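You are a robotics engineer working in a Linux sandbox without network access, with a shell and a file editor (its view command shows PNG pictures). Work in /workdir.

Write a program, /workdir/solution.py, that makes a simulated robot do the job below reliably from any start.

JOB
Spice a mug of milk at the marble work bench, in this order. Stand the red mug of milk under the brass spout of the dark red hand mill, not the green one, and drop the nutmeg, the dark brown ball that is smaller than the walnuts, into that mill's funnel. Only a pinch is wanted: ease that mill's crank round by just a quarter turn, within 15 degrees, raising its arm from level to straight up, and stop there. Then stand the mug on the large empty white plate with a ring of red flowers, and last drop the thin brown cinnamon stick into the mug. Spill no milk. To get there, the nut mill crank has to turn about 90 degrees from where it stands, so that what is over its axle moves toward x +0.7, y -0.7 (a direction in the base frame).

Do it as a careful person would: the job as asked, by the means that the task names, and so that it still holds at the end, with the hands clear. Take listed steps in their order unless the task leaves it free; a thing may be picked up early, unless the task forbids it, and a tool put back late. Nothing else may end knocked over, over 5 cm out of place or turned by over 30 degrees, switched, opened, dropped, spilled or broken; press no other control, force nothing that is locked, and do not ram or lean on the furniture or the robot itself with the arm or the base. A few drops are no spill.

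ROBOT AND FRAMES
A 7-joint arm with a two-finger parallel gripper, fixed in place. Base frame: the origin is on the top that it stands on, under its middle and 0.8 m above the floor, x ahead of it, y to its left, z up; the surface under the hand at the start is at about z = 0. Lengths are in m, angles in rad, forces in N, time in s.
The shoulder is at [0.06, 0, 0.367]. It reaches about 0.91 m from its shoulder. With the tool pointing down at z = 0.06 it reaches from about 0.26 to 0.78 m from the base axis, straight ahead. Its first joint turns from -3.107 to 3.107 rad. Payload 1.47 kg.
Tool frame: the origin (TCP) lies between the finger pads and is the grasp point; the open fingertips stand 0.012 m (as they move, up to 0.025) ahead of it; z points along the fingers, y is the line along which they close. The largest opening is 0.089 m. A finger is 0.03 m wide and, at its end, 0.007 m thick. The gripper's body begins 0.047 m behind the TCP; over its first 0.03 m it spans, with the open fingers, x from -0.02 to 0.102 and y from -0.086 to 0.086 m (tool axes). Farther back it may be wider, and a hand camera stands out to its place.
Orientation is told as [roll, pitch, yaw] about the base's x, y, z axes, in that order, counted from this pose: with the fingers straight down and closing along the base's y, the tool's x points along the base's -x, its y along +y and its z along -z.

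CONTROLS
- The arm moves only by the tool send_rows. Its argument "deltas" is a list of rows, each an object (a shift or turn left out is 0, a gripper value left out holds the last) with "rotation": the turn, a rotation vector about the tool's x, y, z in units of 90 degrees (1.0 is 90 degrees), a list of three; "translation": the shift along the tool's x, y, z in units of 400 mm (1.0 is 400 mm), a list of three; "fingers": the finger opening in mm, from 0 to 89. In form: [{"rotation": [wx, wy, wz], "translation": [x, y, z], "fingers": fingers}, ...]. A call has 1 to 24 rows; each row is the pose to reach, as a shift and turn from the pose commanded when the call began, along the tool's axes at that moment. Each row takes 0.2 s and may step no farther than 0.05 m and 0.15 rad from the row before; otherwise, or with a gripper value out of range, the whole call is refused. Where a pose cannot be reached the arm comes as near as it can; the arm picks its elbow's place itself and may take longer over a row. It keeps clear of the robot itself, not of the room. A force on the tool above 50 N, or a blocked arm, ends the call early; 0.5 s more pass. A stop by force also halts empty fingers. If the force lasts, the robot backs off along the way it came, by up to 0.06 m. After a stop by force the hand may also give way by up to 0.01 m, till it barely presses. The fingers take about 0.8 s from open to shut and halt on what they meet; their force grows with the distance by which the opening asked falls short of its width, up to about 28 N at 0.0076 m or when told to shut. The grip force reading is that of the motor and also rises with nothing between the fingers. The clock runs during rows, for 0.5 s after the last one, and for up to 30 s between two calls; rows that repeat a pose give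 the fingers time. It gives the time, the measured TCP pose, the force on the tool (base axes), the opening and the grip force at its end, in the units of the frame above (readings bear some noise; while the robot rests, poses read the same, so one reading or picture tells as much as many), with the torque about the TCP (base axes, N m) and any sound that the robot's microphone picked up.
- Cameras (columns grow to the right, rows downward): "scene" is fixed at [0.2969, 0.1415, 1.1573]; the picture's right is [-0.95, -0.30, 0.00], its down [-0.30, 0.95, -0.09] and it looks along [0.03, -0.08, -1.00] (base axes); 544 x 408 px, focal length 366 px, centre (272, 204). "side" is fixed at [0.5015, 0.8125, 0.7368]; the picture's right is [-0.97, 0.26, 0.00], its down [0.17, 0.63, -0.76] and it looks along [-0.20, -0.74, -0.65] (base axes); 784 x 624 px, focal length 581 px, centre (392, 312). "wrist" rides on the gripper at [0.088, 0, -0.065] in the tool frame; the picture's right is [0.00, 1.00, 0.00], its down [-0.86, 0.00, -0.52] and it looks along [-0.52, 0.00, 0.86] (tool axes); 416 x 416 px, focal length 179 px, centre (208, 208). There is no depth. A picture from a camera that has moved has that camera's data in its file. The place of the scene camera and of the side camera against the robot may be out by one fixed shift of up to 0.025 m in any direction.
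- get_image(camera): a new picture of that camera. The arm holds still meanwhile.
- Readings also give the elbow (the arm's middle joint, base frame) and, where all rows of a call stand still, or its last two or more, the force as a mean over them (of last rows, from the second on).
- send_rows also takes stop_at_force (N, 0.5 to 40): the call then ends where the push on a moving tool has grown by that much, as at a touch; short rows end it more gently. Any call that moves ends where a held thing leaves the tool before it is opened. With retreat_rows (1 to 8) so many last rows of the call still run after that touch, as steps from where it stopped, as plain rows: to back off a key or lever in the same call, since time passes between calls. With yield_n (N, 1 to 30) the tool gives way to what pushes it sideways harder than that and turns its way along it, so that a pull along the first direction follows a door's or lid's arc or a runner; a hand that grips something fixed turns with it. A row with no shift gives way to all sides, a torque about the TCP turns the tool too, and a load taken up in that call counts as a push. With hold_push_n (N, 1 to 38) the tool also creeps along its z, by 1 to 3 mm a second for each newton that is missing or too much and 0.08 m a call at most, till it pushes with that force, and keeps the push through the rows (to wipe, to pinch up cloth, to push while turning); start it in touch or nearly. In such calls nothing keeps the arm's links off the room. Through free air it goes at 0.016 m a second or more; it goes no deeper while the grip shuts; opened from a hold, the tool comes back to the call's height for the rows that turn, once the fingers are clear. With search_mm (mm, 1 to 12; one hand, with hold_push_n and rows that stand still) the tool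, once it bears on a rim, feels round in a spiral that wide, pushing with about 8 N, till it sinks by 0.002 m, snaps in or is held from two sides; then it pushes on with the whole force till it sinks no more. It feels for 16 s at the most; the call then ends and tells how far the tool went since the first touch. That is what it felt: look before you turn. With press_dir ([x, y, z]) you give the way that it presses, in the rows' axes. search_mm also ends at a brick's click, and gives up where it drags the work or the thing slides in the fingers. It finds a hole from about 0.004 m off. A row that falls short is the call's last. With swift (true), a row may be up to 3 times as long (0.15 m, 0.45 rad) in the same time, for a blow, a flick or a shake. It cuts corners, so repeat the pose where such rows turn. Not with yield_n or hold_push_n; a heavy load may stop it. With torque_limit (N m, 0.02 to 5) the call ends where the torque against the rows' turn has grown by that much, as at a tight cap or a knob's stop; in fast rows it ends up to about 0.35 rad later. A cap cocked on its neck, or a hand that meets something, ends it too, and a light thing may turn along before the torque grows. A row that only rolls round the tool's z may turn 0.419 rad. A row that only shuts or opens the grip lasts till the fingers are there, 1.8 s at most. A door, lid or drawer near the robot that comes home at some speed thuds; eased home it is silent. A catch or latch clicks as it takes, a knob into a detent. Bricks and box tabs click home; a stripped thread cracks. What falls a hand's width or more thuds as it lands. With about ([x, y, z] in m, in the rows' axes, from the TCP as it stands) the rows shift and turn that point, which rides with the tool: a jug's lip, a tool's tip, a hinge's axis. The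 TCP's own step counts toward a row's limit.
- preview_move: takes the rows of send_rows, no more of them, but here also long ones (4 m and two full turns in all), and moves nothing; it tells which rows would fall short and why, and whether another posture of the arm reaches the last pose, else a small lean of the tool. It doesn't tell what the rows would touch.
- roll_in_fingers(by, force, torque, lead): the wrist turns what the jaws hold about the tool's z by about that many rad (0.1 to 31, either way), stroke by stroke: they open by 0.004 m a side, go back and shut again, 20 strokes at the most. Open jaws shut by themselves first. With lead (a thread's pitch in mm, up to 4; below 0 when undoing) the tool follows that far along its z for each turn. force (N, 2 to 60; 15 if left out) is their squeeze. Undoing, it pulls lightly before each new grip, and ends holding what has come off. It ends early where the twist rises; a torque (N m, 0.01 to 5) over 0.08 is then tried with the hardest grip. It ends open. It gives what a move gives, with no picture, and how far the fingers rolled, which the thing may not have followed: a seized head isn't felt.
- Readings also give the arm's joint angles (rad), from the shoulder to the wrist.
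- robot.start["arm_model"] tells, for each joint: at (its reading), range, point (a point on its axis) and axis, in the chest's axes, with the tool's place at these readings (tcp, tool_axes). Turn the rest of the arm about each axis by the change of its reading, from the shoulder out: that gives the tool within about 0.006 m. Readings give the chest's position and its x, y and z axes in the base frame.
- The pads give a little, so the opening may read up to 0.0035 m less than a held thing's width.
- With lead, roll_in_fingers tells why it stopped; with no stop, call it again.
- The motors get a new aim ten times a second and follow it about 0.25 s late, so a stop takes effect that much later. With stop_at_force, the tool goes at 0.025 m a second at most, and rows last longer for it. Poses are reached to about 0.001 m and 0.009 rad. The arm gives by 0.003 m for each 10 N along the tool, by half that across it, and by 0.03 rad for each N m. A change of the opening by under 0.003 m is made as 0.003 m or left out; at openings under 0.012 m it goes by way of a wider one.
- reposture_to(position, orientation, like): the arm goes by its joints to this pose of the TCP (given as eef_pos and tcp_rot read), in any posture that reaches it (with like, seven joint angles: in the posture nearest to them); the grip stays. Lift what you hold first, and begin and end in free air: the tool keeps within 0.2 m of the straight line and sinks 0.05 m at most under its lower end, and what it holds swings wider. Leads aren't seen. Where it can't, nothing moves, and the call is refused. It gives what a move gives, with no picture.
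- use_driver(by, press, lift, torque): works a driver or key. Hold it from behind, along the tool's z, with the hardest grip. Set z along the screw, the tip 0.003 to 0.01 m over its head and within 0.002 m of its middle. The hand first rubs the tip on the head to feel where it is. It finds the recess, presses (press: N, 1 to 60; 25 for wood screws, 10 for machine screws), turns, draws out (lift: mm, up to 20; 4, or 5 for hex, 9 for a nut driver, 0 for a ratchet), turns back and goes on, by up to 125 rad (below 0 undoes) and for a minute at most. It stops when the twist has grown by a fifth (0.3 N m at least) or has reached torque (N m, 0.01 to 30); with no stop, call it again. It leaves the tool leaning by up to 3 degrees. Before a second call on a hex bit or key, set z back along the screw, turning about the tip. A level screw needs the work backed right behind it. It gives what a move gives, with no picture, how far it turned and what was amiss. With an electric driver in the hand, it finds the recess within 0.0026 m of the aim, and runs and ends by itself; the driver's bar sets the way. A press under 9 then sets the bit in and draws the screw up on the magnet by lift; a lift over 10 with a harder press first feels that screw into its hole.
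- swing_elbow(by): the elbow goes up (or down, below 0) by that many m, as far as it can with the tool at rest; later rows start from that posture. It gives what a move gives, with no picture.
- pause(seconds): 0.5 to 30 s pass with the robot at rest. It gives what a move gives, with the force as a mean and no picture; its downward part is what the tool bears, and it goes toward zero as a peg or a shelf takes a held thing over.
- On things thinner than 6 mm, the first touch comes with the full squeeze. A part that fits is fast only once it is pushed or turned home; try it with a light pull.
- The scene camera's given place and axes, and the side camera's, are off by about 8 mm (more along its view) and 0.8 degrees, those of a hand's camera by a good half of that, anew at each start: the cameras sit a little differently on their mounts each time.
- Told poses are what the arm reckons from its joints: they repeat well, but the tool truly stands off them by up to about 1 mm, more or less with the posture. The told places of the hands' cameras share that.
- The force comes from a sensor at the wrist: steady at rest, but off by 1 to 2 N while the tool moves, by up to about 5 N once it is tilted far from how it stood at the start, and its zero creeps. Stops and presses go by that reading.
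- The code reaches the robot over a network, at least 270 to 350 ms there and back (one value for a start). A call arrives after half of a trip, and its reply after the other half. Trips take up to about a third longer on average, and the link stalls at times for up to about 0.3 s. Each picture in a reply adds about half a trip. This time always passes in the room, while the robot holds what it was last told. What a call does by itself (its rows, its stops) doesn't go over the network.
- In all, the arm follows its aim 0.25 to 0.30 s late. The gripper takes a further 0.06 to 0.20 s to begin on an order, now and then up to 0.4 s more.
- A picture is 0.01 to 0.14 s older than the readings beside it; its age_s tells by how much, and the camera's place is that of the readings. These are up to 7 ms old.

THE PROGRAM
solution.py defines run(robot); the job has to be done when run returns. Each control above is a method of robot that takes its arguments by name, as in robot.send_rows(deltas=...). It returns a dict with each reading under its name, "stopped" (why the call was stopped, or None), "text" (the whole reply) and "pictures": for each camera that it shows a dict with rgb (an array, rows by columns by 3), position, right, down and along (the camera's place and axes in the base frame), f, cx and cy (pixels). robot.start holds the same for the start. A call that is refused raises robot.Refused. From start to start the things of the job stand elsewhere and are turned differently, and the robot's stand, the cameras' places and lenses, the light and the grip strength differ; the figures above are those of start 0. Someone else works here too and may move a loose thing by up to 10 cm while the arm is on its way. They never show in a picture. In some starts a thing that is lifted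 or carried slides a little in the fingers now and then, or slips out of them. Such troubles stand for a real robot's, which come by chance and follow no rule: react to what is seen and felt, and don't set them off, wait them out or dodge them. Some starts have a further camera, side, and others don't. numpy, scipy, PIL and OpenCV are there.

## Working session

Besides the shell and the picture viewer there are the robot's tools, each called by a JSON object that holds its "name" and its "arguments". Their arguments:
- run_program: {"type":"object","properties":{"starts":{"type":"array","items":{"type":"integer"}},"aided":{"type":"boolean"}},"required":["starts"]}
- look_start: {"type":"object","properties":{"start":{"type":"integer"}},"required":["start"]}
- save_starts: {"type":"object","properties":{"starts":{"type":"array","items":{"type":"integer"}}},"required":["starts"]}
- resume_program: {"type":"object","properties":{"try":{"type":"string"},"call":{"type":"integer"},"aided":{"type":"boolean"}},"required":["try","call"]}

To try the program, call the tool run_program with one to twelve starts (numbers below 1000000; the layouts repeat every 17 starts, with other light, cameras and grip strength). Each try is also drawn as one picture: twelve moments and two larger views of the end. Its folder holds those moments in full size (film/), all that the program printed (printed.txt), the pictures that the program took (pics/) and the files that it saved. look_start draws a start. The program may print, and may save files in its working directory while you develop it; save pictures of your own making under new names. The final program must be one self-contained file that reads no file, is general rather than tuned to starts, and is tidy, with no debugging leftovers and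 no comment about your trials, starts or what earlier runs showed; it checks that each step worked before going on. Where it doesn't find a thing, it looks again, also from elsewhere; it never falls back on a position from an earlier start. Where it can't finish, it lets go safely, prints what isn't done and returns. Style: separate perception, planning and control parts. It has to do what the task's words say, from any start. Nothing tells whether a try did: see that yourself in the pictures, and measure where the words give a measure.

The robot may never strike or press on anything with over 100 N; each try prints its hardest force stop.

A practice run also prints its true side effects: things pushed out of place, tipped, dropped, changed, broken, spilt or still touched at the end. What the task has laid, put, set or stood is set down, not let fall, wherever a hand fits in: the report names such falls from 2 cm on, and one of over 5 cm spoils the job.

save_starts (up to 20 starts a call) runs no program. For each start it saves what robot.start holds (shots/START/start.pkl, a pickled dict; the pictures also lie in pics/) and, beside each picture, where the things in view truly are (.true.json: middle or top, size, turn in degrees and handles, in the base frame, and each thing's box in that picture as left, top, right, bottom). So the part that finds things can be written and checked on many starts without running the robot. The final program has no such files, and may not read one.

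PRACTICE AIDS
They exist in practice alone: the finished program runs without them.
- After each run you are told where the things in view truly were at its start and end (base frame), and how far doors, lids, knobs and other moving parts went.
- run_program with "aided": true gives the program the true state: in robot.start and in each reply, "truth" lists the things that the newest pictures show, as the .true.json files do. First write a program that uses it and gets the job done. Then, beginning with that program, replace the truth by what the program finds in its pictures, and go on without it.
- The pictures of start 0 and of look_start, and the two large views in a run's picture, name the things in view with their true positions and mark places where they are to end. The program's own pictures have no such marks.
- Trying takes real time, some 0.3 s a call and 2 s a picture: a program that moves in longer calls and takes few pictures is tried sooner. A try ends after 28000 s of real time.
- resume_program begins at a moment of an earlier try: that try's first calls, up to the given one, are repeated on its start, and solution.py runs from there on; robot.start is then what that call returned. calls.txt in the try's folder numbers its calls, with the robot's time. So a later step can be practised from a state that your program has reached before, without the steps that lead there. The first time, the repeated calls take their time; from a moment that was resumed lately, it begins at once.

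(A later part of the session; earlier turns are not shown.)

```bash
cd /workdir; cat src/50_job* src/26_eyes*
```

```text
# ---------------------------------------------------------------- the job

QUARTER_TURN, CRANK_TOLERANCE = np.pi / 2, np.radians(7)


def called(name):
    return getattr(name, "name", name)


def apart(a, b):
    return np.linalg.norm((a - b)[:2])


class Job:
    """The steps of the job. Each looks before it acts, checks its result, and can be begun again after trouble."""

    def __init__(self, robot):
        self.arm, self.world = Arm(robot), World()
        self.kinematics = Kinematics(robot.start)
        self.eyes, self.planner = Eyes(robot.start, self.kinematics), Planner(self.kinematics, self.world)
        self.held, self.mug_lean, self.mug_floor = None, None, 0.0

    # ---- getting about and looking

    def load(self):
        if self.mug_lean is not None:
            return mug_load(self.mug_lean, self.mug_handle)
        return small_load(self.held) if self.held else NO_LOAD

    def try_to_go(self, plans):
        """Bring the arm to the start of the first of the plans that it can get to, and return that plan."""
        for plan in plans[:4]:
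            way = self.planner.route(self.arm.q, plan.postures[0], hand_shape(self.arm.width, self.load()))
            if way is not None:
                for posture in way:
                    for q in self.planner.pieces(self.arm.q, posture):
                        if np.abs(q - self.arm.q).max() > 0.01:
                            self.arm.reposture(q, *self.kinematics.pose(q))
                return plan
        return None

    def go(self, plans, what):
        plan = self.try_to_go(plans)
        if not plan:
            raise Trouble(f"no free way to {what}")
        return plan

    def see(self):
        return self.eyes.view(self.arm.picture("wrist"), self.arm.q, self.arm.width, self.load())

    def look_at(self, target, distance, **wishes):
        """A view of a target from a pose planned for it, or None if there is no such pose."""
        plans = plan_look(self.planner, self.arm.q, self.eyes.camera, target, distance, load=self.load(), **wishes)
        return self.see() if self.try_to_go(plans) else None

    def floor_at(self, position):
        plate = self.world.things.get("plate")
        return PLATE_FLOOR if plate and apart(plate.position, position) < 0.06 else 0.0

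    def spot(self, name, view, near, reach):
        """Find a thing in a view, on the bench or on the plate, and note its place."""
        thing = view and self.eyes.find(name, [view], near, reach, self.floor_at(near))
        if thing and name != "plate" and self.floor_at(thing.position) != self.floor_at(near):
            thing = self.eyes.find(name, [view], thing.position, 0.03, self.floor_at(thing.position))
        if thing:
            self.world.place(name, thing)
        return thing

    def locate(self, name):
        """Look for a thing from above: where it was last, from elsewhere, and then all over the bench."""
        last, aims = self.world.things.get(name), survey_aims(self.planner, self.world.mill, self.arm.q, (0.2, 0.42, 0.62))
        tries = [(aim, 0.36, 0.26, None) for aim in aims]
        if last:
            tries.sort(key=lambda t: apart(t[0], last.position))
            yaw = bearing(self.planner, last.position)
            tries[:0] = [(last.position, 0.27, 0.15, None), (last.position, 0.36, 0.26, yaw + 1.2), (last.position, 0.36, 0.26, yaw - 1.2)]
        for aim, distance, reach, yaw in tries:
            thing = self.spot(name, self.look_at(aim, distance, yaw=yaw, tilts=(0.15, 0.45, 0.7)), aim, reach)
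            if thing and (distance > 0.3 or apart(thing.position, aim) > 0.06):
                thing = self.spot(name, self.look_at(thing.position, 0.27), thing.position, 0.05) or thing
            if thing:
                return thing
        raise Trouble(f"the {called(name)} is nowhere to be seen")

    def known(self, name):
        return self.world.things.get(name) or self.locate(name)

    def survey(self):
        """Find the mill, then look over the bench in front of it from all round."""
        views = list(self.eyes.first)
        mill = spot_mill(views)
        for angle in () if mill else np.linspace(-2.6, 2.6, 7):
            views += filter(None, [self.look_at(0.5 * heading(angle) + 0.15 * UP, 0.55, tilts=(0.45, 0.7), yaw=angle)])
        self.world.mill = mill = mill or spot_mill(views)
        if not mill:
            raise Trouble("the red mill is nowhere to be seen")
        views = []
        for i, aim in enumerate(survey_aims(self.planner, mill, self.arm.q)):
            yaw = bearing(self.planner, aim) + (-0.7, 0.0, 0.7, 0.0)[i % 4]
            views += filter(None, [self.look_at(aim, 0.47, tilts=(0.1, 0.3), yaw=yaw)])
        if not self.eyes.calibrate(views):
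            print("The hand camera could not be calibrated; its told place is used.")
        mill = fit_mill(views, mill)
        if not mill:
            self.world.mill, self.eyes.first = None, self.eyes.first[:1] + views[::2]
            raise Trouble("the red mill's outline does not fit the pictures")
        self.world.mill, grid = mill, bench_grid(mill, 0.003)
        self.world.set_relief(grid, measure_relief(views, grid))
        for name in LOOSE:
            thing = self.eyes.find(name, views, mill.to_base([0.45, -0.05, 0.0]), 0.45)
            if thing:
                self.world.place(name, thing)

    # ---- the mug

    def take_mug(self, goal):
        for _ in range(4):
            mug = self.known("mug")
            if mug.yaw is None:
                mug = self.locate("mug")
                if mug.yaw is None:
                    raise Trouble("the mug's handle is not to be seen")
            plan = self.go(plan_mug_grasp(self.planner, self.arm.q, mug, goal), "take the mug")
            seen = self.eyes.mug_shift(self.see(), mug.position)
            if seen is not None:
                break
            self.locate("mug")
        else:
            raise Trouble("the mug is not where it was seen")
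        leg = plan.legs[0]
        sideways = leg.axes[0][:, 1] * (seen @ leg.axes[0][:, 1])
        way = leg.positions + sideways + 0.3 * (seen - sideways)
        self.arm.follow(way[1:2], leg.axes[1:2], speed=0.1)
        if self.arm.feel(way[-1], 6, leg.axes[-1]):
            raise Trouble("the hand touched something on its way round the mug")
        if not 0.066 < self.arm.grip(0) < 0.084:
            raise Trouble("the fingers did not close on the mug")
        self.mug_lean, self.mug_floor = plan.choice[1], mug.position[2]
        self.mug_handle = mug.yaw - plan.choice[0]

    def carry_plan(self, goal):
        plans = plan_mug_carry(self.planner, self.arm.q[None], [0.0], self.mug_lean, [self.mug_handle], self.mug_floor, goal)
        if not plans:
            raise Trouble("no free way for the mug")
        return plans[0].legs

    def carry(self, leg, speed, poses=slice(None)):
        self.arm.follow(leg.positions[poses], leg.axes[poses], speed=speed, spin=0.5)
        self.note_mug()
        if self.arm.width < 0.066:
            raise Trouble("the mug has slipped out")

    def note_mug(self):
        """Keep the world's mug at the place where the hand holds it."""
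        yaw = np.arctan2(-self.arm.axes[0, 1], self.arm.axes[1, 1])
        foot = (self.arm.position - mug_grip(np.zeros(3), yaw)) * [1, 1, 0]
        self.world.things["mug"] = Thing(foot + self.floor_at(foot) * UP, yaw + self.mug_handle)

    def set_mug_down(self):
        """Lower the mug until it bears on what is under it, let go, and draw the hand back."""
        self.note_mug()
        standing = self.world.things["mug"].position[2] + MUG_GRIP_HEIGHT
        for _ in range(4):
            before = self.arm.position[2]
            touched = self.arm.feel(np.append(self.arm.position[:2], standing - 0.014), 3.5)
            if not touched or self.arm.position[2] < standing + 0.003 or before - self.arm.position[2] < 0.0015:
                break
        self.arm.grip(OPEN)
        self.mug_lean = None
        self.arm.follow([self.arm.position - 0.09 * self.arm.axes[:, 2] + 0.004 * UP], speed=0.1)

    def move_mug(self, goal, check_goal=None):
        """Stand the mug at a goal. `check_goal` is asked for the goal's latest place when the mug is over it."""
        self.take_mug(goal)
        for _ in range(3):
            leave, across, lower, _ = self.carry_plan(goal)
            self.carry(leave, 0.08)
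            self.carry(across, 0.18)
            latest = check_goal() if check_goal else goal
            if apart(latest, goal) < 0.015:
                self.carry(lower._replace(positions=lower.positions + latest - goal), 0.08)
                return self.set_mug_down()
            goal = latest
        raise Trouble("the mug's place keeps changing")

    def mug_to_mill(self):
        goal = self.world.mill.to_base(SPOUT + [0.002, 0, 0])
        if apart(self.known("mug").position, goal) > 0.014:
            self.move_mug(goal)
        if apart(self.locate("mug").position, goal) > 0.014:
            raise Trouble("the mug does not stand under the spout")

    def plate_under_mug(self):
        plate = self.spot("plate", self.see(), self.known("plate").position, 0.13)
        if not plate:
            raise Trouble("the plate is not where it was seen")
        return mug_place_on(self.world, plate)

    def mug_to_plate(self):
        plate = self.known("plate")
        if apart(self.known("mug").position, plate.position) > 0.026:
            self.move_mug(mug_place_on(self.world, plate), self.plate_under_mug)
        mug = self.locate("mug")
        if apart(mug.position, (self.spot("plate", self.see(), mug.position, 0.13) or self.locate("plate")).position) > 0.026:
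            raise Trouble("the mug does not stand in the middle of the plate")

    # ---- the small things

    def pick(self, kind):
        for _ in range(4):
            planned = self.known(kind)
            plan = self.go(plan_pick(self.planner, self.arm.q, kind, planned), f"take the {kind.name}")
            thing = self.spot(kind, self.see(), planned.position, 0.13)
            turned = thing and kind is CINNAMON and abs(np.sin(thing.yaw - planned.yaw)) > 0.2
            if thing and not turned and np.linalg.norm(thing.position - planned.position) < 0.008:
                break
            if not thing:
                self.locate(kind)
        else:
            raise Trouble(f"the {kind.name} is not where it was seen")
        axes = plan.legs[1].axes[0]
        grip = pick_pose(kind, thing, axes)
        self.arm.follow([grip - 0.028 * axes[:, 2]], [axes], speed=0.1, opening=pick_opening(kind))
        if self.arm.feel(grip, 5, axes):
            if self.arm.position[2] > grip[2] + 0.004:
                raise Trouble(f"the hand touched something on its way to the {kind.name}")
            self.arm.follow([self.arm.position + 0.002 * UP])
        if not kind.width - 0.0065 < self.arm.grip(0) < min(kind.length, 1.4 * kind.width) + 0.004:
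            raise Trouble(f"the fingers did not close on the {kind.name}")
        along = heading(thing.yaw) @ self.arm.axes * [1, 0, 1] if kind is CINNAMON else np.array([1.0, 0, 0])
        self.held = Held(kind, (thing.position - self.arm.position) @ self.arm.axes * [1, 0, 1], along / np.linalg.norm(along))
        self.arm.follow([grip - 0.08 * axes[:, 2] + 0.01 * UP], speed=0.1)
        self.check_held()
        del self.world.things[kind]

    def check_held(self):
        if self.arm.width < self.held.kind.width - 0.0065:
            raise Trouble(f"the {self.held.kind.name} has slipped out")

    def let_drop(self, plan, shift=0.0):
        down = plan.legs[0]
        self.arm.follow(down.positions + shift, down.axes, speed=0.1)
        self.check_held()
        self.arm.grip(self.held.kind.width + 0.016)
        self.held = None
        self.arm.follow(plan.legs[1].positions + shift, down.axes, speed=0.12)
        self.arm.grip(OPEN)

    def nutmeg_to_funnel(self):
        self.pick(NUTMEG)
        mouth = self.world.mill.to_base([0, 0, FUNNEL_FLOOR + 0.028])
        self.let_drop(self.go(plan_drop(self.planner, self.arm.q, self.held, mouth, False), "the funnel"))
        self.see()

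    def cinnamon_to_mug(self):
        self.pick(CINNAMON)
        for _ in range(3):
            planned = self.known("mug")
            mouth = planned.position + (MUG_HEIGHT + 0.004) * UP
            plan = self.go(plan_drop(self.planner, self.arm.q, self.held, mouth, True), "the mug's mouth")
            mug = self.spot("mug", self.see(), planned.position, 0.02) or self.locate("mug")
            if apart(mug.position, planned.position) < 0.008 and np.abs(self.arm.q - plan.postures[0]).max() < 0.5:
                break
        else:
            raise Trouble("the mug is not where it was seen")
        self.let_drop(plan, 0.5 * (mug.position - planned.position))
        self.look_at(mouth, 0.25)

    # ---- the crank

    def read_crank(self):
        """Look at the crank and note its angle; if it can't be made out, look from elsewhere."""
        mill = self.world.mill
        for yaw in (None, mill.yaw + np.pi + 0.6, mill.yaw + np.pi - 0.4):
            view = self.see() if yaw is None else self.look_at(mill.to_base(knob_centre(np.array(0.8))), 0.27, tilts=(0.45, 0.7), yaw=yaw)
            angle = view and crank_angle([view], mill)
            if angle is not None:
                self.world.crank = angle
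                return angle
        raise Trouble("the crank is not to be seen")

    def turn_crank(self):
        start = self.world.crank
        way_in, way_round, way_out = self.go(plan_crank(self.planner, self.arm.q, self.world.mill, start, QUARTER_TURN), "the crank").legs
        self.see()
        self.arm.follow(way_in.positions[1:2], way_in.axes[1:2], speed=0.06, opening=CRANK_OPENING)
        if self.arm.feel(way_in.positions[-1], 6, way_in.axes[-1]) or not 0.015 < self.arm.grip(0) < 0.028:
            raise Trouble("the fingers did not close on the crank's knob")
        self.arm.follow(way_round.positions, way_round.axes, speed=0.045, spin=0.4)
        self.world.crank = QUARTER_TURN
        self.arm.grip(CRANK_OPENING)
        self.arm.follow(way_out.positions, way_out.axes, speed=0.1)
        self.arm.grip(OPEN)
        if abs(self.read_crank() - QUARTER_TURN) > CRANK_TOLERANCE:
            raise Trouble("the crank's arm is not upright")

    # ---- after trouble

    def recover(self):
        """Set down or let go of what the hand has, and draw it back into free air."""
        if self.mug_lean is not None and self.arm.width > 0.066:
            return self.set_mug_down()
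        if self.held and self.arm.width < self.held.kind.width - 0.0065:
            self.world.things.setdefault(self.held.kind, Thing(self.arm.position * [1, 1, 0], 0.0))
            self.held = None
        self.mug_lean = None
        if not self.held and self.arm.width < OPEN - 0.005:
            self.arm.grip(min(OPEN, self.arm.width + 0.03))
        if self.planner.room(self.arm.q, hand_shape(self.arm.width)) < 0.02:
            self.arm.follow([self.arm.position - 0.08 * self.arm.axes[:, 2]], speed=0.08)
        if not self.held:
            self.arm.grip(OPEN)

    def attempt(self, step):
        for _ in range(5):
            try:
                step()
                return True
            except Trouble as trouble:
                print(f"Trouble: {trouble}.")
            try:
                self.recover()
            except Trouble as trouble:
                print(f"Trouble in drawing back: {trouble}.")
        return False


def run(robot):
    job = Job(robot)
    steps = [("find the things", job.survey), ("stand the mug under the spout", job.mug_to_mill),
             ("drop the nutmeg into the funnel", job.nutmeg_to_funnel), ("turn the crank by a quarter turn", job.turn_crank),
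             ("stand the mug on the plate", job.mug_to_plate), ("drop the cinnamon stick into the mug", job.cinnamon_to_mug)]
    for i, (_, step) in enumerate(steps):
        if not job.attempt(step):
            print("Not done: " + "; ".join(name for name, _ in steps[i:]) + ".")
            return
    print("The job is done.")
class Eyes:
    """Turns the robot's pictures into views and finds the things of the job in them."""

    def __init__(self, start, kinematics):
        self.kinematics, self.error = kinematics, np.zeros(6)
        q, pictures = np.array(start["joint angles"]), start["pictures"]
        self.first = [make_view(p, kinematics, q, start["width"], name == "wrist") for name, p in pictures.items()]
        position, axes = kinematics.pose(q)
        self.camera = (pictures["wrist"]["position"] - position) @ axes, np.array(pictures["wrist"]["along"]) @ axes

    def view(self, picture, q, opening, load):
        view = make_view(picture, self.kinematics, q, opening, True, load)
        view.position, view.axes = view.corrected(self.error)
        return view

    def calibrate(self, views):
        error = calibrate(views)
        if error is not None:
            self.error = error
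            for view in views:
                view.position, view.axes = view.corrected(error)
        return error is not None

    @staticmethod
    def find(name, views, centre, reach, floor=0.0):
        """The thing within reach of a centre, or None."""
        if name == "mug":
            return find_mug(views, around(centre, reach + 0.06, 0.003), floor)
        if name == "plate":
            return find_plate(views, around(centre, reach + 0.11, 0.003))
        found = find_small(views, around(centre, reach + 0.05, 0.001 if reach < 0.2 else 0.0015), name, floor)
        return found[0] if found else None

    @staticmethod
    def mug_shift(view, position):
        """How far off its expected place the mug stands, as seen from close by; None if it isn't there."""
        found = fit_mug([view], position)
        return found - position if found is not None and np.linalg.norm(found - position) < 0.009 else None
```

```bash
cd /workdir; cat src/20_view* src/22_relief*
```

```text
# ---------------------------------------------------------------- perception: pictures

def ramp(x, low, high):
    return np.clip((x - low) / (high - low), 0, 1)


class View:
    """One picture with its camera's place; what the robot itself hides is marked as unseen."""

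    def __init__(self, picture, robot_spheres, in_hand):
        self.in_hand = in_hand
        self.told = np.array(picture["position"], float), Rotation.from_matrix(
            np.column_stack([picture["right"], picture["down"], picture["along"]])).as_matrix()
        self.position, self.axes = self.told
        self.f, self.centre = picture["f"], np.array([picture["cx"], picture["cy"]]) - 0.5
        self.raw = np.ascontiguousarray(picture["rgb"][..., :3])
        self.seen = self._past_robot(robot_spheres)
        self.rgb = self._balanced()
        r, g, b = np.moveaxis(np.log(self.rgb + 0.1), -1, 0)
        self.rosy, self.golden = r - g, g - b
        self.ink, self.dark = -np.minimum(g, b), -np.maximum(r, g)

    def colour(self, name):
        """How much each pixel looks like a material, from 0 to 1."""
        rosy, golden = self.rosy, self.golden
        return {"red": lambda: ramp(rosy, 0.12, 0.35) * ramp(rosy - 2 * golden, 0.0, 0.2),
                "copper": lambda: ramp(rosy, 0.3, 0.5) * ramp(golden, 0.1, 0.25),
                "brass": lambda: ramp(golden, 0.15, 0.35) * ramp(golden - rosy, -0.05, 0.1),
                "wood": lambda: ramp(rosy + golden, 0.08, 0.25) * ramp(self.dark, 0.2, 0.5)}[name]()

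    def corrected(self, error):
        position, axes = self.told
        return position + axes @ error[:3], axes @ Rotation.from_rotvec(error[3:]).as_matrix()

    def rays(self, pixels, axes=None):
        flat = np.concatenate([(pixels - self.centre) / self.f, np.ones(pixels.shape[:-1] + (1,))], -1)
        return flat / np.linalg.norm(flat, axis=-1, keepdims=True) @ (self.axes if axes is None else axes).T

    def project(self, points):
        local = (points - self.position) @ self.axes
        return np.where(local[..., 2:] > 0.01, self.centre + self.f * local[..., :2] / np.maximum(local[..., 2:], 0.01), -1e3)

    def at_pixels(self, image, pixels):
        grid = pixels.reshape(-1, pixels.shape[-2], 2).astype(np.float32)
        return cv2.remap(image, grid, None, cv2.INTER_LINEAR).reshape(pixels.shape[:-1] + image.shape[2:])

    def sample(self, points, image=None):
        """The picture's values at points in space, and whether each is in sight."""
        pixels = self.project(points)
        return self.at_pixels(self.rgb if image is None else image, pixels), self.at_pixels(self.seen, pixels) > 0.99

    def pixel_size(self, point):
        return np.linalg.norm(point - self.position) / self.f

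    def _past_robot(self, spheres):
        height, width = self.raw.shape[:2]
        rays = self.rays(np.dstack(np.meshgrid(np.arange(0, width, 4) + 1.5, np.arange(0, height, 4) + 1.5)))
        offset, radius = spheres[:, :3] - self.position, spheres[:, 3] + (0.005 if self.in_hand else 0.015)
        apart = np.linalg.norm(offset, axis=1)
        tangent = np.where(apart > radius + 0.012, np.sqrt(np.maximum(apart ** 2 - radius ** 2, 0)), np.inf)
        hidden = (rays @ offset.T > tangent).any(-1)
        ends = np.stack([(c - self.position) / (rays + 1e-9) for c in (STAND_LOW - 0.006, STAND_HIGH + 0.006)])
        hidden |= ends.max(0).min(-1) > np.maximum(ends.min(0).max(-1), 0)
        return cv2.resize((~hidden).astype(np.float32), (width, height), interpolation=cv2.INTER_NEAREST)

    def _balanced(self):
        """The picture scaled so that the pale, almost colourless marble reads about (1, 1, 1)."""
        rgb = self.raw.astype(np.float32) + 4
        some = rgb[::3, ::3][self.seen[::3, ::3] > 0]
        if len(some) < 100:
            return rgb / 150
        some = some[some.min(1) >= np.percentile(some.min(1), 40)]
        tint = np.log(some[:, [0, 2]] / some[:, [1]])
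        mode = np.median(tint, 0)
        for reach in (0.1, 0.06, 0.04, 0.03):
            near = np.linalg.norm(tint - mode, axis=1)
            near = near <= max(reach, np.percentile(near, 10))
            mode = np.median(tint[near], 0)
        return rgb / np.median(some[near], 0)


def match_features(views):
    """Pairs of pixels that show the same spot in two views: (first, second, pixels in each)."""
    sift, found, pairs = cv2.SIFT_create(1500, contrastThreshold=0.008, enable_precise_upscale=True), [], []
    for view in views:
        grey = np.clip(160 * view.rgb.mean(2), 0, 255).astype(np.uint8)
        keys, codes = sift.detectAndCompute(grey, cv2.erode(view.seen, np.ones((7, 7))).astype(np.uint8))
        found.append((np.array([k.pt for k in keys]), codes))
    for i, j in itertools.combinations(range(len(views)), 2):
        (first, first_codes), (second, second_codes) = found[i], found[j]
        if min(len(first), len(second)) < 10:
            continue
        spots = [on_table(v.position, v.rays(p)) for v, p in ((views[i], first), (views[j], second))]
        near = (cdist(*spots) < 0.06).astype(np.uint8)
        best = [m[0] for m in cv2.BFMatcher().knnMatch(first_codes, second_codes, 2, near)
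                if len(m) == 2 and m[0].distance < min(0.7 * m[1].distance, 260)]
        if best:
            pairs.append((i, j, first[[m.queryIdx for m in best]], second[[m.trainIdx for m in best]]))
    return pairs


def on_table(origin, rays, height=0.0):
    return origin + rays * (height - origin[2]) / np.minimum(rays[..., 2:], -0.05)


def calibrate(views):
    """How the hand camera sits off its told place (shift and turn in its own axes), from spots seen twice.

    Two rays to one spot have to meet, and for spots in the marble they have to meet at z = 0.
    """
    pairs = match_features(views)
    if sum(len(p[2]) for p in pairs) < 60:
        return None

    def gaps(error):
        poses, out = [v.corrected(error) for v in views], []
        for i, j, first, second in pairs:
            (a, a_axes), (b, b_axes) = poses[i], poses[j]
            gap = on_table(a, views[i].rays(first, a_axes)) - on_table(b, views[j].rays(second, b_axes))
            middle = on_table(a, views[i].rays(first, a_axes))
            parallax = (a - middle) / a[2] - (b - middle) / b[2]
            parallax /= np.linalg.norm(parallax, axis=1, keepdims=True) + 1e-9
            blur = np.hypot(*[np.sum((c - middle) ** 2, 1) / c[2] for c in (a, b)]) / views[i].f
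            out.append(np.column_stack([np.cross(parallax, gap)[:, 2], np.sum(parallax * gap, 1)]) / blur[:, None])
        return np.vstack(out)

    def misfit(error, weights):
        return np.concatenate([(gaps(error) * weights).ravel(), 0.3 * error / [0.005, 0.005, 0.007, 0.008, 0.008, 0.008]])

    error = np.zeros(6)
    for scale in (4, 2, 1, 0.6, 0.4, 0.3, 0.3, 0.3):
        off = gaps(error) / scale
        weights = 1 / (1 + np.column_stack([off[:, 0] ** 2, np.sum(off ** 2, 1)]))
        error = optimize.least_squares(misfit, error, args=(weights,), x_scale=0.005, max_nfev=2).x
    return error if np.sum(np.abs(gaps(error)).max(1) < 0.5) >= 40 else None


def make_view(picture, kinematics, q, opening, in_hand, load=NO_LOAD):
    body, fingers = hand_spheres(opening)
    hand = np.vstack([body[body[:, 0] < 0.03] if in_hand else body, fingers, load])
    posts = beads([0.06, 0, 0.12], [0.06, 0, 0.26], 0.06, 4) + beads(POLE + 0.1 * UP, POLE + UP, POLE_RADIUS, 30)
    return View(picture, np.vstack(kinematics.spheres(q, hand) + [posts]), in_hand)
# ---------------------------------------------------------------- perception: how high the clutter stands

UNSEEN_HEIGHT = 0.1


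class Frame:
    """A level frame on the bench. The mill's has x out along the spout and y along the axle toward the crank."""

    def __init__(self, origin, yaw):
        self.origin, self.yaw, self.axes = np.array([origin[0], origin[1], 0.0]), float(yaw), turn(2, yaw)

    def to_base(self, points):
        return self.origin + np.asarray(points, float) @ self.axes.T

    def to_local(self, points):
        return (np.asarray(points, float) - self.origin) @ self.axes


class Grid:
    """Square cells over a rectangle of a level frame."""

    def __init__(self, frame, low, high, cell):
        self.frame, self.low, self.cell = frame, np.array(low, float), cell
        x, y = np.meshgrid(*[np.arange(a, b, cell) for a, b in zip(low, high)], indexing="ij")
        self.local = np.dstack([x, y, 0 * x])
        self.points = frame.to_base(self.local)
        self.shape = x.shape

    def index(self, points):
        return (self.frame.to_local(points)[..., :2] - self.low) / self.cell

    def point(self, index):
        return self.frame.to_base([*(self.low + self.cell * np.asarray(index)), 0.0])

    def near(self, point, radius):
        return np.linalg.norm(self.points[..., :2] - point[:2], axis=-1) < radius


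def bench_grid(mill, cell):
    return Grid(mill, (-0.06, -0.62), (0.78, 0.62), cell)


def box_distance(points, low, high):
    out = np.maximum(low - points, points - high)
    return np.sqrt(np.einsum("...i,...i", *[np.maximum(out, 0)] * 2)) + np.minimum(out.max(-1), 0)


def blurred(image, sigma):
    return cv2.GaussianBlur(image, (0, 0), sigma)


def disc(radius):
    return cv2.getStructuringElement(cv2.MORPH_ELLIPSE, (2 * round(radius) + 1,) * 2)


def steep_enough(view, points, slope):
    return np.linalg.norm(points[..., :2] - view.position[:2], axis=-1) < slope * (view.position[2] - points[..., 2])


def measure_relief(views, grid):
    """The height of each cell: the level at which the views' local patterns agree, where they clearly do."""
    levels = np.arange(0, 0.17, 0.005)
    features = []
    for view in views:
        log = np.log(view.rgb + 0.15)
        features.append(np.dstack([log.mean(2), log[..., 0] - log[..., 1], log[..., 2] - log[..., 1]]))
    agreement, counts = [], []
    for level in levels:
        total, squares, count = 0, 0, 0
        for view, image in zip(views, features):
            values, seen = view.sample(grid.points + level * UP, image)
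            seen = cv2.erode((seen & steep_enough(view, grid.points, 1.35)).astype(np.float32), disc(3))
            values = values - blurred(values, 2.0)
            values *= (seen / np.sqrt(blurred(np.einsum("ijk,ijk->ij", values, values), 1.8) + 0.015 ** 2))[..., None]
            total, squares, count = total + values, squares + np.einsum("ijk,ijk->ij", values, values), count + seen
        shared = np.einsum("ijk,ijk->ij", total, total) - squares
        agreement.append(blurred(shared / (count * (count - 1) + 2.5), 1.6))
        counts.append(count)
    agreement = np.array(agreement)
    best, height = agreement.max(0), levels[agreement.argmax(0)]
    raised = (best > 0.3) & (best > agreement[0] + 0.08) & (height > 0.004)
    raised &= box_distance(grid.points + 0.08 * UP, STAND_LOW, STAND_HIGH) > 0.008
    labels, number = ndimage.label(raised)
    girth = grid.cell * np.sqrt(np.bincount(labels.ravel()))
    tall = ndimage.mean(height, labels, np.arange(number + 1))
    raised &= (girth > np.maximum(0.009, 0.3 * tall))[labels]
    height = fill_hollows(ndimage.median_filter(np.where(raised, height, 0), 3), levels)
    hidden = (np.max(counts[:8], 0) < 3) & (box_distance(grid.points + 0.08 * UP, STAND_LOW, STAND_HIGH) > 0.07)
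    hidden = cv2.morphologyEx(hidden.astype(np.uint8), cv2.MORPH_OPEN, disc(6))
    return np.maximum(height + 0.005 * (height > 0), UNSEEN_HEIGHT * hidden)


def fill_hollows(height, levels):
    """Only the rims of tins, cups and bowls show well, so what a rim encloses counts as solid."""
    filled = height.copy()
    for level in levels[1:]:
        closed = ndimage.binary_fill_holes(cv2.dilate((height >= level - 1e-4).astype(np.uint8), disc(3)))
        filled = np.maximum(filled, level * cv2.erode(closed.astype(np.uint8), disc(3)))
    return filled
```

```bash
cd /workdir; cat src/24_find*
```

```text
# ---------------------------------------------------------------- perception: the things of the job

Thing = namedtuple("Thing", "position yaw")

MUG_RADIUS, MUG_HEIGHT, HANDLE_REACH = 0.040, 0.075, 0.071
PLATE_RADIUS, PLATE_FLOOR, PLATE_HEIGHT = 0.095, 0.009, 0.022
SPOUT, FUNNEL_RIM, FUNNEL_FLOOR = np.array([0.105, 0.0, 0.0]), 0.275, 0.23
AXLE_HEIGHT, CRANK_RADIUS, KNOB_SIDE = 0.19, 0.085, 0.132
Small = namedtuple("Small", "name length width")
NUTMEG, CINNAMON = Small("nutmeg", 0.024, 0.018), Small("cinnamon stick", 0.070, 0.011)
LOOSE = ("mug", "plate", NUTMEG, CINNAMON)


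def hoop(centre, radius, axis=2, count=24):
    return np.asarray(centre, float) + radius * np.roll(heading(np.arange(count) * 2 * np.pi / count), axis + 1, -1)


def ball(centre, radius):
    return np.vstack([hoop(centre, radius, axis, 12) for axis in range(3)])


def knob_centre(angle):
    """The middle of the crank's wooden knob in the mill's frame; angle 0 is level, toward the spout."""
    return np.stack([CRANK_RADIUS * np.cos(angle), KNOB_SIDE + 0 * angle, AXLE_HEIGHT + CRANK_RADIUS * np.sin(angle)], -1)


def crank_parts(angle):
    knob = knob_centre(angle)
    arm = np.vstack([ball([0, 0.089, AXLE_HEIGHT], 0.005), ball([knob[0], 0.089, knob[2]], 0.005)])
    return [("brass", arm), ("wood", np.vstack([hoop(knob + [0, y, 0], r, 1, 12) for y, r in (
        (-0.035, 0.005), (-0.012, 0.0095), (0.01, 0.0115), (0.027, 0.009), (0.035, 0.005))]))]


def mill_parts():
    """The red mill without its crank, as convex parts: (material, corner points in the mill's frame)."""
    return [
        ("red", np.array(list(itertools.product((-0.075, 0.039), (-0.057, 0.057), (0.0, 0.011))))),
        ("red", np.vstack([hoop([0, 0, 0.02], 0.021), hoop([0, 0, 0.17], 0.018)])),
        ("red", np.vstack([hoop([0, y, AXLE_HEIGHT], 0.034, 1) for y in (-0.046, 0.046)])),
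        ("copper", np.vstack([hoop([0, 0, 0.222], 0.026), hoop([0, 0, FUNNEL_RIM], 0.05)])),
        ("brass", np.vstack([ball([0.03, 0, 0.172], 0.014), ball([0.098, 0, 0.146], 0.014)])),
        ("brass", np.vstack([ball([0.098, 0, 0.146], 0.014), hoop([0.105, 0, 0.124], 0.013)])),
        ("brass", np.vstack([hoop([0, y, AXLE_HEIGHT], 0.013, 1) for y in (0.046, 0.075)])),
    ]


def mug_body(position):
    return position + np.vstack([hoop([0, 0, 0.001], 0.034, 2, 36), hoop([0, 0, 0.071], 0.0385, 2, 36)])


def hull_of(view, points):
    """Indices of the points on the outline, anticlockwise, and all the points' pixels."""
    pixels = view.project(points).astype(np.float32)
    return cv2.convexHull(pixels, returnPoints=False)[:, 0], pixels


def covered(pixels, outline, margin):
    side = np.roll(outline, -1, 0) - outline
    side = side / (np.linalg.norm(side, axis=1, keepdims=True) + 1e-6)
    offset = pixels[..., None, :] - outline
    return (side[:, 0] * offset[..., 1] - side[:, 1] * offset[..., 0] > -margin).all(-1)


def outline_of(view, solids, spacing=0.005):
    """Points in space along the joint outline of convex solids, and the outward normal in the picture at each."""
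    hulls, points, normals = [hull_of(view, s) for s in solids], [np.zeros((0, 3))], [np.zeros((0, 2))]
    for k, (solid, (order, pixels)) in enumerate(zip(solids, hulls)):
        if pixels.min() <= -1e3:
            continue
        corners = solid[np.append(order, order[0])]
        way = np.append(0, np.cumsum(np.linalg.norm(np.diff(corners, axis=0), axis=1)))
        line = np.column_stack([np.interp(np.arange(0, way[-1], spacing), way, c) for c in corners.T])
        drawn = view.project(line)
        along = np.roll(drawn, -1, 0) - np.roll(drawn, 1, 0)
        free = np.ones(len(line), bool)
        for j, (other_order, other) in enumerate(hulls):
            if j != k:
                free &= ~covered(drawn, other[other_order], 0.2)
        points.append(line[free])
        normals.append((along[:, ::-1] * [1, -1] / (np.linalg.norm(along, axis=1, keepdims=True) + 1e-9))[free])
    return np.vstack(points), np.vstack(normals)


def edge_support(view, points, normals, reach):
    """How much darker the picture is just inside an outline than just outside (0 to 1), and what is in sight."""
    pixels = view.project(points)
    inside, outside = [view.at_pixels(view.ink, pixels + s * reach * normals) for s in (-1, 1)]
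    seen = view.at_pixels(view.seen, pixels) > 0.99
    return np.tanh((inside - outside) / 0.6) * seen, seen


def fit_outline(views, frame, solids, stages):
    """Shift and turn a frame until the solids' outline lies on the pictures' edges. Also gives the share that does."""
    for shift, swing in stages:
        steps = np.linspace(-1, 1, 9)
        trials = np.array(list(itertools.product(shift * steps, shift * steps, swing * steps if swing else [0.0])))
        score, hits, total = 0, 0, 0
        for view in views:
            points, normals = outline_of(view, [frame.to_base(s) for s in solids])
            if len(points):
                moved = (points - frame.origin) @ np.swapaxes(turn(2, trials[:, 2]), 1, 2) + frame.origin
                reach = max(0.8, 0.25 * shift / view.pixel_size(frame.origin))
                support, seen = edge_support(view, moved + trials[:, None] * [1, 1, 0], normals, reach)
                score, hits, total = score + support.sum(1), hits + (support > 0.15).sum(1), total + seen.sum(1)
        if np.min(total) < 20:
            return frame, 0.0
        best = np.argmax(score)
        frame = Frame(frame.origin[:2] + trials[best, :2], frame.yaw + trials[best, 2])
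    return frame, hits[best] / total[best]


def mosaic(views, grid, height, image_of, slope=1.6):
    """The mean of the views' maps, laid flat at a height, and how many views see each cell."""
    total, count = np.zeros(grid.shape, np.float32), np.zeros(grid.shape, np.float32)
    for view in views:
        values, seen = view.sample(grid.points + height * UP, image_of(view))
        seen &= steep_enough(view, grid.points + height * UP, slope)
        total, count = total + values * seen, count + seen
    return total / np.maximum(count, 1), count


def ring_mean(values, count, cell, inner, outer, sector=None):
    """The mean of a map over a ring (or over one quarter of it) round every cell, and the share that was seen."""
    x, y = cell * np.mgrid[(slice(-int(outer / cell) - 1, int(outer / cell) + 2),) * 2]
    kernel = np.clip(np.minimum(np.hypot(x, y) - inner, outer - np.hypot(x, y)) / cell + 0.5, 0, 1)
    if sector is not None:
        kernel = kernel * (np.abs(wrap(np.arctan2(y, x) - sector * np.pi / 2)) <= np.pi / 4)
    seen = (count > 0).astype(np.float32)
    total, share = [cv2.filter2D(m, -1, kernel / kernel.sum(), borderType=cv2.BORDER_CONSTANT) for m in (values * seen, seen)]
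    return total / np.maximum(share, 0.3), share


def peaks(score, grid, floor, apart, most):
    score, found = score.copy(), []
    while len(found) < most and score.max() > floor:
        found.append(grid.point(np.unravel_index(score.argmax(), score.shape)))
        score[grid.near(found[-1], apart)] = floor
    return found


def around(point, reach, cell):
    return Grid(Frame(point, 0.0), (-reach, -reach), (reach, reach), cell)


def mill_likeness(view, colours, frame, slack):
    """How well the mill's colours match a picture, allowing for a camera that is `slack` off; None if unseen."""
    parts = [(name, frame.to_base(points)) for name, points in mill_parts() + crank_parts(0.0)]
    parts.sort(key=lambda part: -np.linalg.norm(part[1].mean(0) - view.position))
    corners = view.project(np.vstack([p for _, p in parts]))
    if corners.min() <= -1e3:
        return None
    scale, names = min(1.0, view.pixel_size(frame.origin) / 0.004), list(colours)
    pad = int(slack / view.pixel_size(frame.origin + AXLE_HEIGHT * UP) * scale) + 1
    low = corners.min(0)
    size = np.minimum(np.ceil((corners.max(0) - low) * scale).astype(int) + 1, 400)
    labels = np.zeros(size[::-1], np.uint8)
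    for name, points in parts:
        order, pixels = hull_of(view, points)
        cv2.fillConvexPoly(labels, np.int32((pixels[order] - low) * scale * 8), names.index(name) + 1, shift=3)
    window = np.array([[scale, 0, pad - scale * low[0]], [0, scale, pad - scale * low[1]]])
    crop = lambda image: cv2.warpAffine(image, window, tuple(int(n) for n in size + 2 * pad))
    seen, match, weight = crop(view.seen), 0, 0
    for k, name in enumerate(names):
        mask = np.float32((labels == k + 1) * (0.5 if name == "wood" else 1.0) / max(12, np.sum(labels == k + 1)))
        match = match + cv2.matchTemplate(crop(colours[name]) * seen, mask, cv2.TM_CCORR)
        weight = weight + cv2.matchTemplate(seen, mask, cv2.TM_CCORR)
    best = np.unravel_index(np.argmax(match - 0.3 * weight), match.shape)
    return match[best], weight[best]


def spot_mill(views):
    """The red mill's rough frame, from pictures whose cameras may be a few centimetres off."""
    colours = [{name: v.colour(name) for name in ("red", "copper", "brass", "wood")} for v in views]
    grid, votes = around(np.zeros(3), 1.0, 0.01), []
    for view, maps in zip(views, colours):
        funnel, body = [mosaic([view], grid, z, lambda _: blurred(maps[name], 1.5), 4)[0] for name, z in (("copper", 0.25), ("red", 0.12))]
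        votes.append(blurred(funnel, 2) * (0.3 + np.minimum(blurred(body, 5), 0.2) * 3.5))

    def likeness(frame, slack):
        found = [mill_likeness(v, c, frame, 0.01 if v.in_hand else slack) for v, c in zip(views, colours)]
        match, weight = np.sum([f for f in found if f] + [(0, 1.0)], 0)
        return match / weight

    spots = peaks(np.sum(votes, 0) * ~grid.near(np.zeros(3), 0.25), grid, 0.15, 0.04, 10)
    frames = [Frame(p, yaw) for p in spots for yaw in np.arange(16) * np.pi / 8]
    frames = sorted(frames, key=lambda f: -likeness(f, 0.04))[:3]
    for step, slack in ((0.02, 0.035), (0.01, 0.03), (0.01, 0.025), (0.005, 0.02)):
        moves = np.vstack([np.zeros(3), np.eye(3), -np.eye(3)]) * [step, step, 9 * step]
        frames = [max((Frame(f.origin[:2] + m[:2], f.yaw + m[2]) for m in moves), key=lambda g: likeness(g, slack)) for f in frames]
    best = max(frames, key=lambda f: likeness(f, 0.02), default=None)
    return best if best and likeness(best, 0.025) > 0.3 else None


def fit_mill(views, frame):
    solids = [points for _, points in mill_parts() + crank_parts(0.0)]
    views = [v for v in views if np.linalg.norm(v.position - frame.origin) < 0.75]
    frame, share = fit_outline(views, frame, solids, ((0.03, 0.2), (0.012, 0.08), (0.005, 0.03), (0.002, 0.012)))
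    return frame if share > 0.5 else None


def crank_angle(views, mill):
    """The angle at which the crank's arm and knob show best, or None."""
    angles, scores = np.radians(np.arange(-60, 150, 2)), []
    for angle in angles:
        solids, total, count = [mill.to_base(p) for _, p in crank_parts(angle)], 0, 0
        for view in views:
            points, normals = outline_of(view, solids, 0.004)
            if len(points):
                support, seen = edge_support(view, points, normals, 1.0)
                total, count = total + support.sum(), count + seen.sum()
        scores.append(total / (count + 20))
    return angles[np.argmax(scores)] if max(scores) > 0.2 else None


def fit_mug(views, position):
    """The mug's foot, by the outline of its body and rim, from a guess that is good to a centimetre."""
    solids = [mug_body(np.zeros(3)), np.vstack([hoop([0, 0, z], MUG_RADIUS, 2, 36) for z in (0.0722, 0.0738)])]
    solids = [s + position[2] * UP for s in solids]
    frame, share = fit_outline(views, Frame(position, 0.0), solids, ((0.012, 0), (0.004, 0), (0.0012, 0)))
    found = frame.origin + position[2] * UP
    wall = [v.sample(found + hoop([0, 0, 0.062], 0.034), v.colour("red")) for v in views]
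    red = sum(r[s].sum() for r, s in wall) / max(1, sum(s.sum() for _, s in wall))
    return found if share > 0.6 and red > 0.3 else None


def mug_handle(views, position):
    """The direction of the black handle: a dark streak that stands out from the rim."""
    angles, score = np.radians(np.arange(0, 360, 2)), 0
    out, across = heading(angles)[:, None], heading(angles + np.pi / 2)[:, None]
    curve = np.array([[0.047, 0.062], [0.054, 0.062], [0.061, 0.058], [0.066, 0.050], [0.066, 0.038], [0.060, 0.026]])
    points = position + out * curve[:, :1] + curve[:, 1:] * UP
    for view in views:
        order, pixels = hull_of(view, mug_body(position))
        (middle, seen), (left, _), (right, _) = [view.sample(points + s * 0.009 * across, view.dark) for s in (0, 1, -1)]
        seen &= ~covered(view.project(points), pixels[order], 0.002 / view.pixel_size(position))
        score = score + np.sum(seen * np.clip(middle - np.maximum(left, right), 0, 0.8), 1)
    return angles[np.argmax(score)] if np.max(score) > 0.8 else None


def find_mug(views, grid, floor=0.0):
    red, count = mosaic(views, grid, floor + 0.066, lambda v: v.colour("red"))
    rim = np.sort([ring_mean(red, count, grid.cell, 0.030, 0.039, k)[0] for k in range(4)], 0)[:3].mean(0)
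    milk, beyond = ring_mean(red, count, grid.cell, 0, 0.015)[0], ring_mean(red, count, grid.cell, 0.05, 0.06)[0]
    for guess in peaks(rim - beyond - 0.4 * milk, grid, 0.1, 0.03, 3):
        close = [v for v in views if steep_enough(v, guess, 1.6)]
        position = fit_mug(close, guess + floor * UP)
        if position is not None:
            return Thing(position, mug_handle(close, position))
    return None


def find_plate(views, grid):
    """The plate by its ring of red flowers round a white well."""
    red, count = mosaic(views, grid, 0.017, lambda v: ramp(v.rosy - np.maximum(v.golden, 0), 0.03, 0.3), 3.0)
    pale = mosaic(views, grid, 0.012, lambda v: ramp(v.ink, 0.8, 0.3), 3.0)[0]
    ring = lambda *radii, values=red: ring_mean(values, count, grid.cell, *radii)
    flowers = np.sort([ring(0.068, 0.081, k)[0] for k in range(4)], 0)
    score = np.minimum(flowers[:3].mean(0), 2 * flowers[1]) - ring(0.05, 0.063)[0] - ring(0.095, 0.103)[0]
    score *= (ring(0.0, 0.06, values=pale)[0] > 0.5) & (ring(0.068, 0.081)[1] > 0.5)
    found = peaks(blurred(score, 0.8), grid, 0.08, 0.1, 1)
    return Thing(found[0], 0.0) if found else None


def find_small(views, grid, kind, floor=0.0):
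    """All brown things of the kind's size and shape that lie alone, the likeliest first."""
    level, found = floor + kind.width / 2, []
    warm, count = mosaic(views, grid, level, lambda v: np.clip(v.rosy + v.golden, 0, 1))
    golden, ink = [mosaic(views, grid, level, image)[0] for image in (lambda v: v.golden, lambda v: v.ink)]
    labels, _ = ndimage.label((warm > 0.13) & (ink > 0.25))
    pad = int(0.012 / grid.cell)
    for label, box in enumerate(ndimage.find_objects(labels), 1):
        box = tuple(slice(max(0, s.start - pad), s.stop + pad) for s in box)
        blob = labels[box] == label
        peak = np.percentile(warm[box][blob], 85)
        blob &= warm[box] > 0.45 * peak
        if not 0.3 < blob.sum() * grid.cell ** 2 / (kind.length * kind.width) < 1.6:
            continue
        cells = grid.points[box][blob]
        spread, axes = np.linalg.eigh(np.cov(cells[:, :2].T))
        width, length = 4 * np.sqrt(np.maximum(spread, 1e-9))
        halo = ndimage.binary_dilation(blob, disc(pad / 2)) & ~ndimage.binary_dilation(blob, disc(pad / 4))
        misfit = abs(np.log(length / kind.length)) + 0.6 * abs(np.log(width / kind.width))
        brassy = golden[box][blob].mean() > 0.62 * warm[box][blob].mean()
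        alone = np.median(warm[box][halo]) < 0.35 * peak and np.mean(count[box][halo] > 0) > 0.9
        if misfit < 0.65 and peak > 0.18 and alone and not brassy:
            found.append((misfit - peak, Thing(cells.mean(0) + level * UP, np.arctan2(axes[1, 1], axes[0, 1]))))
    return [thing for _, thing in sorted(found, key=lambda f: f[0])]
```

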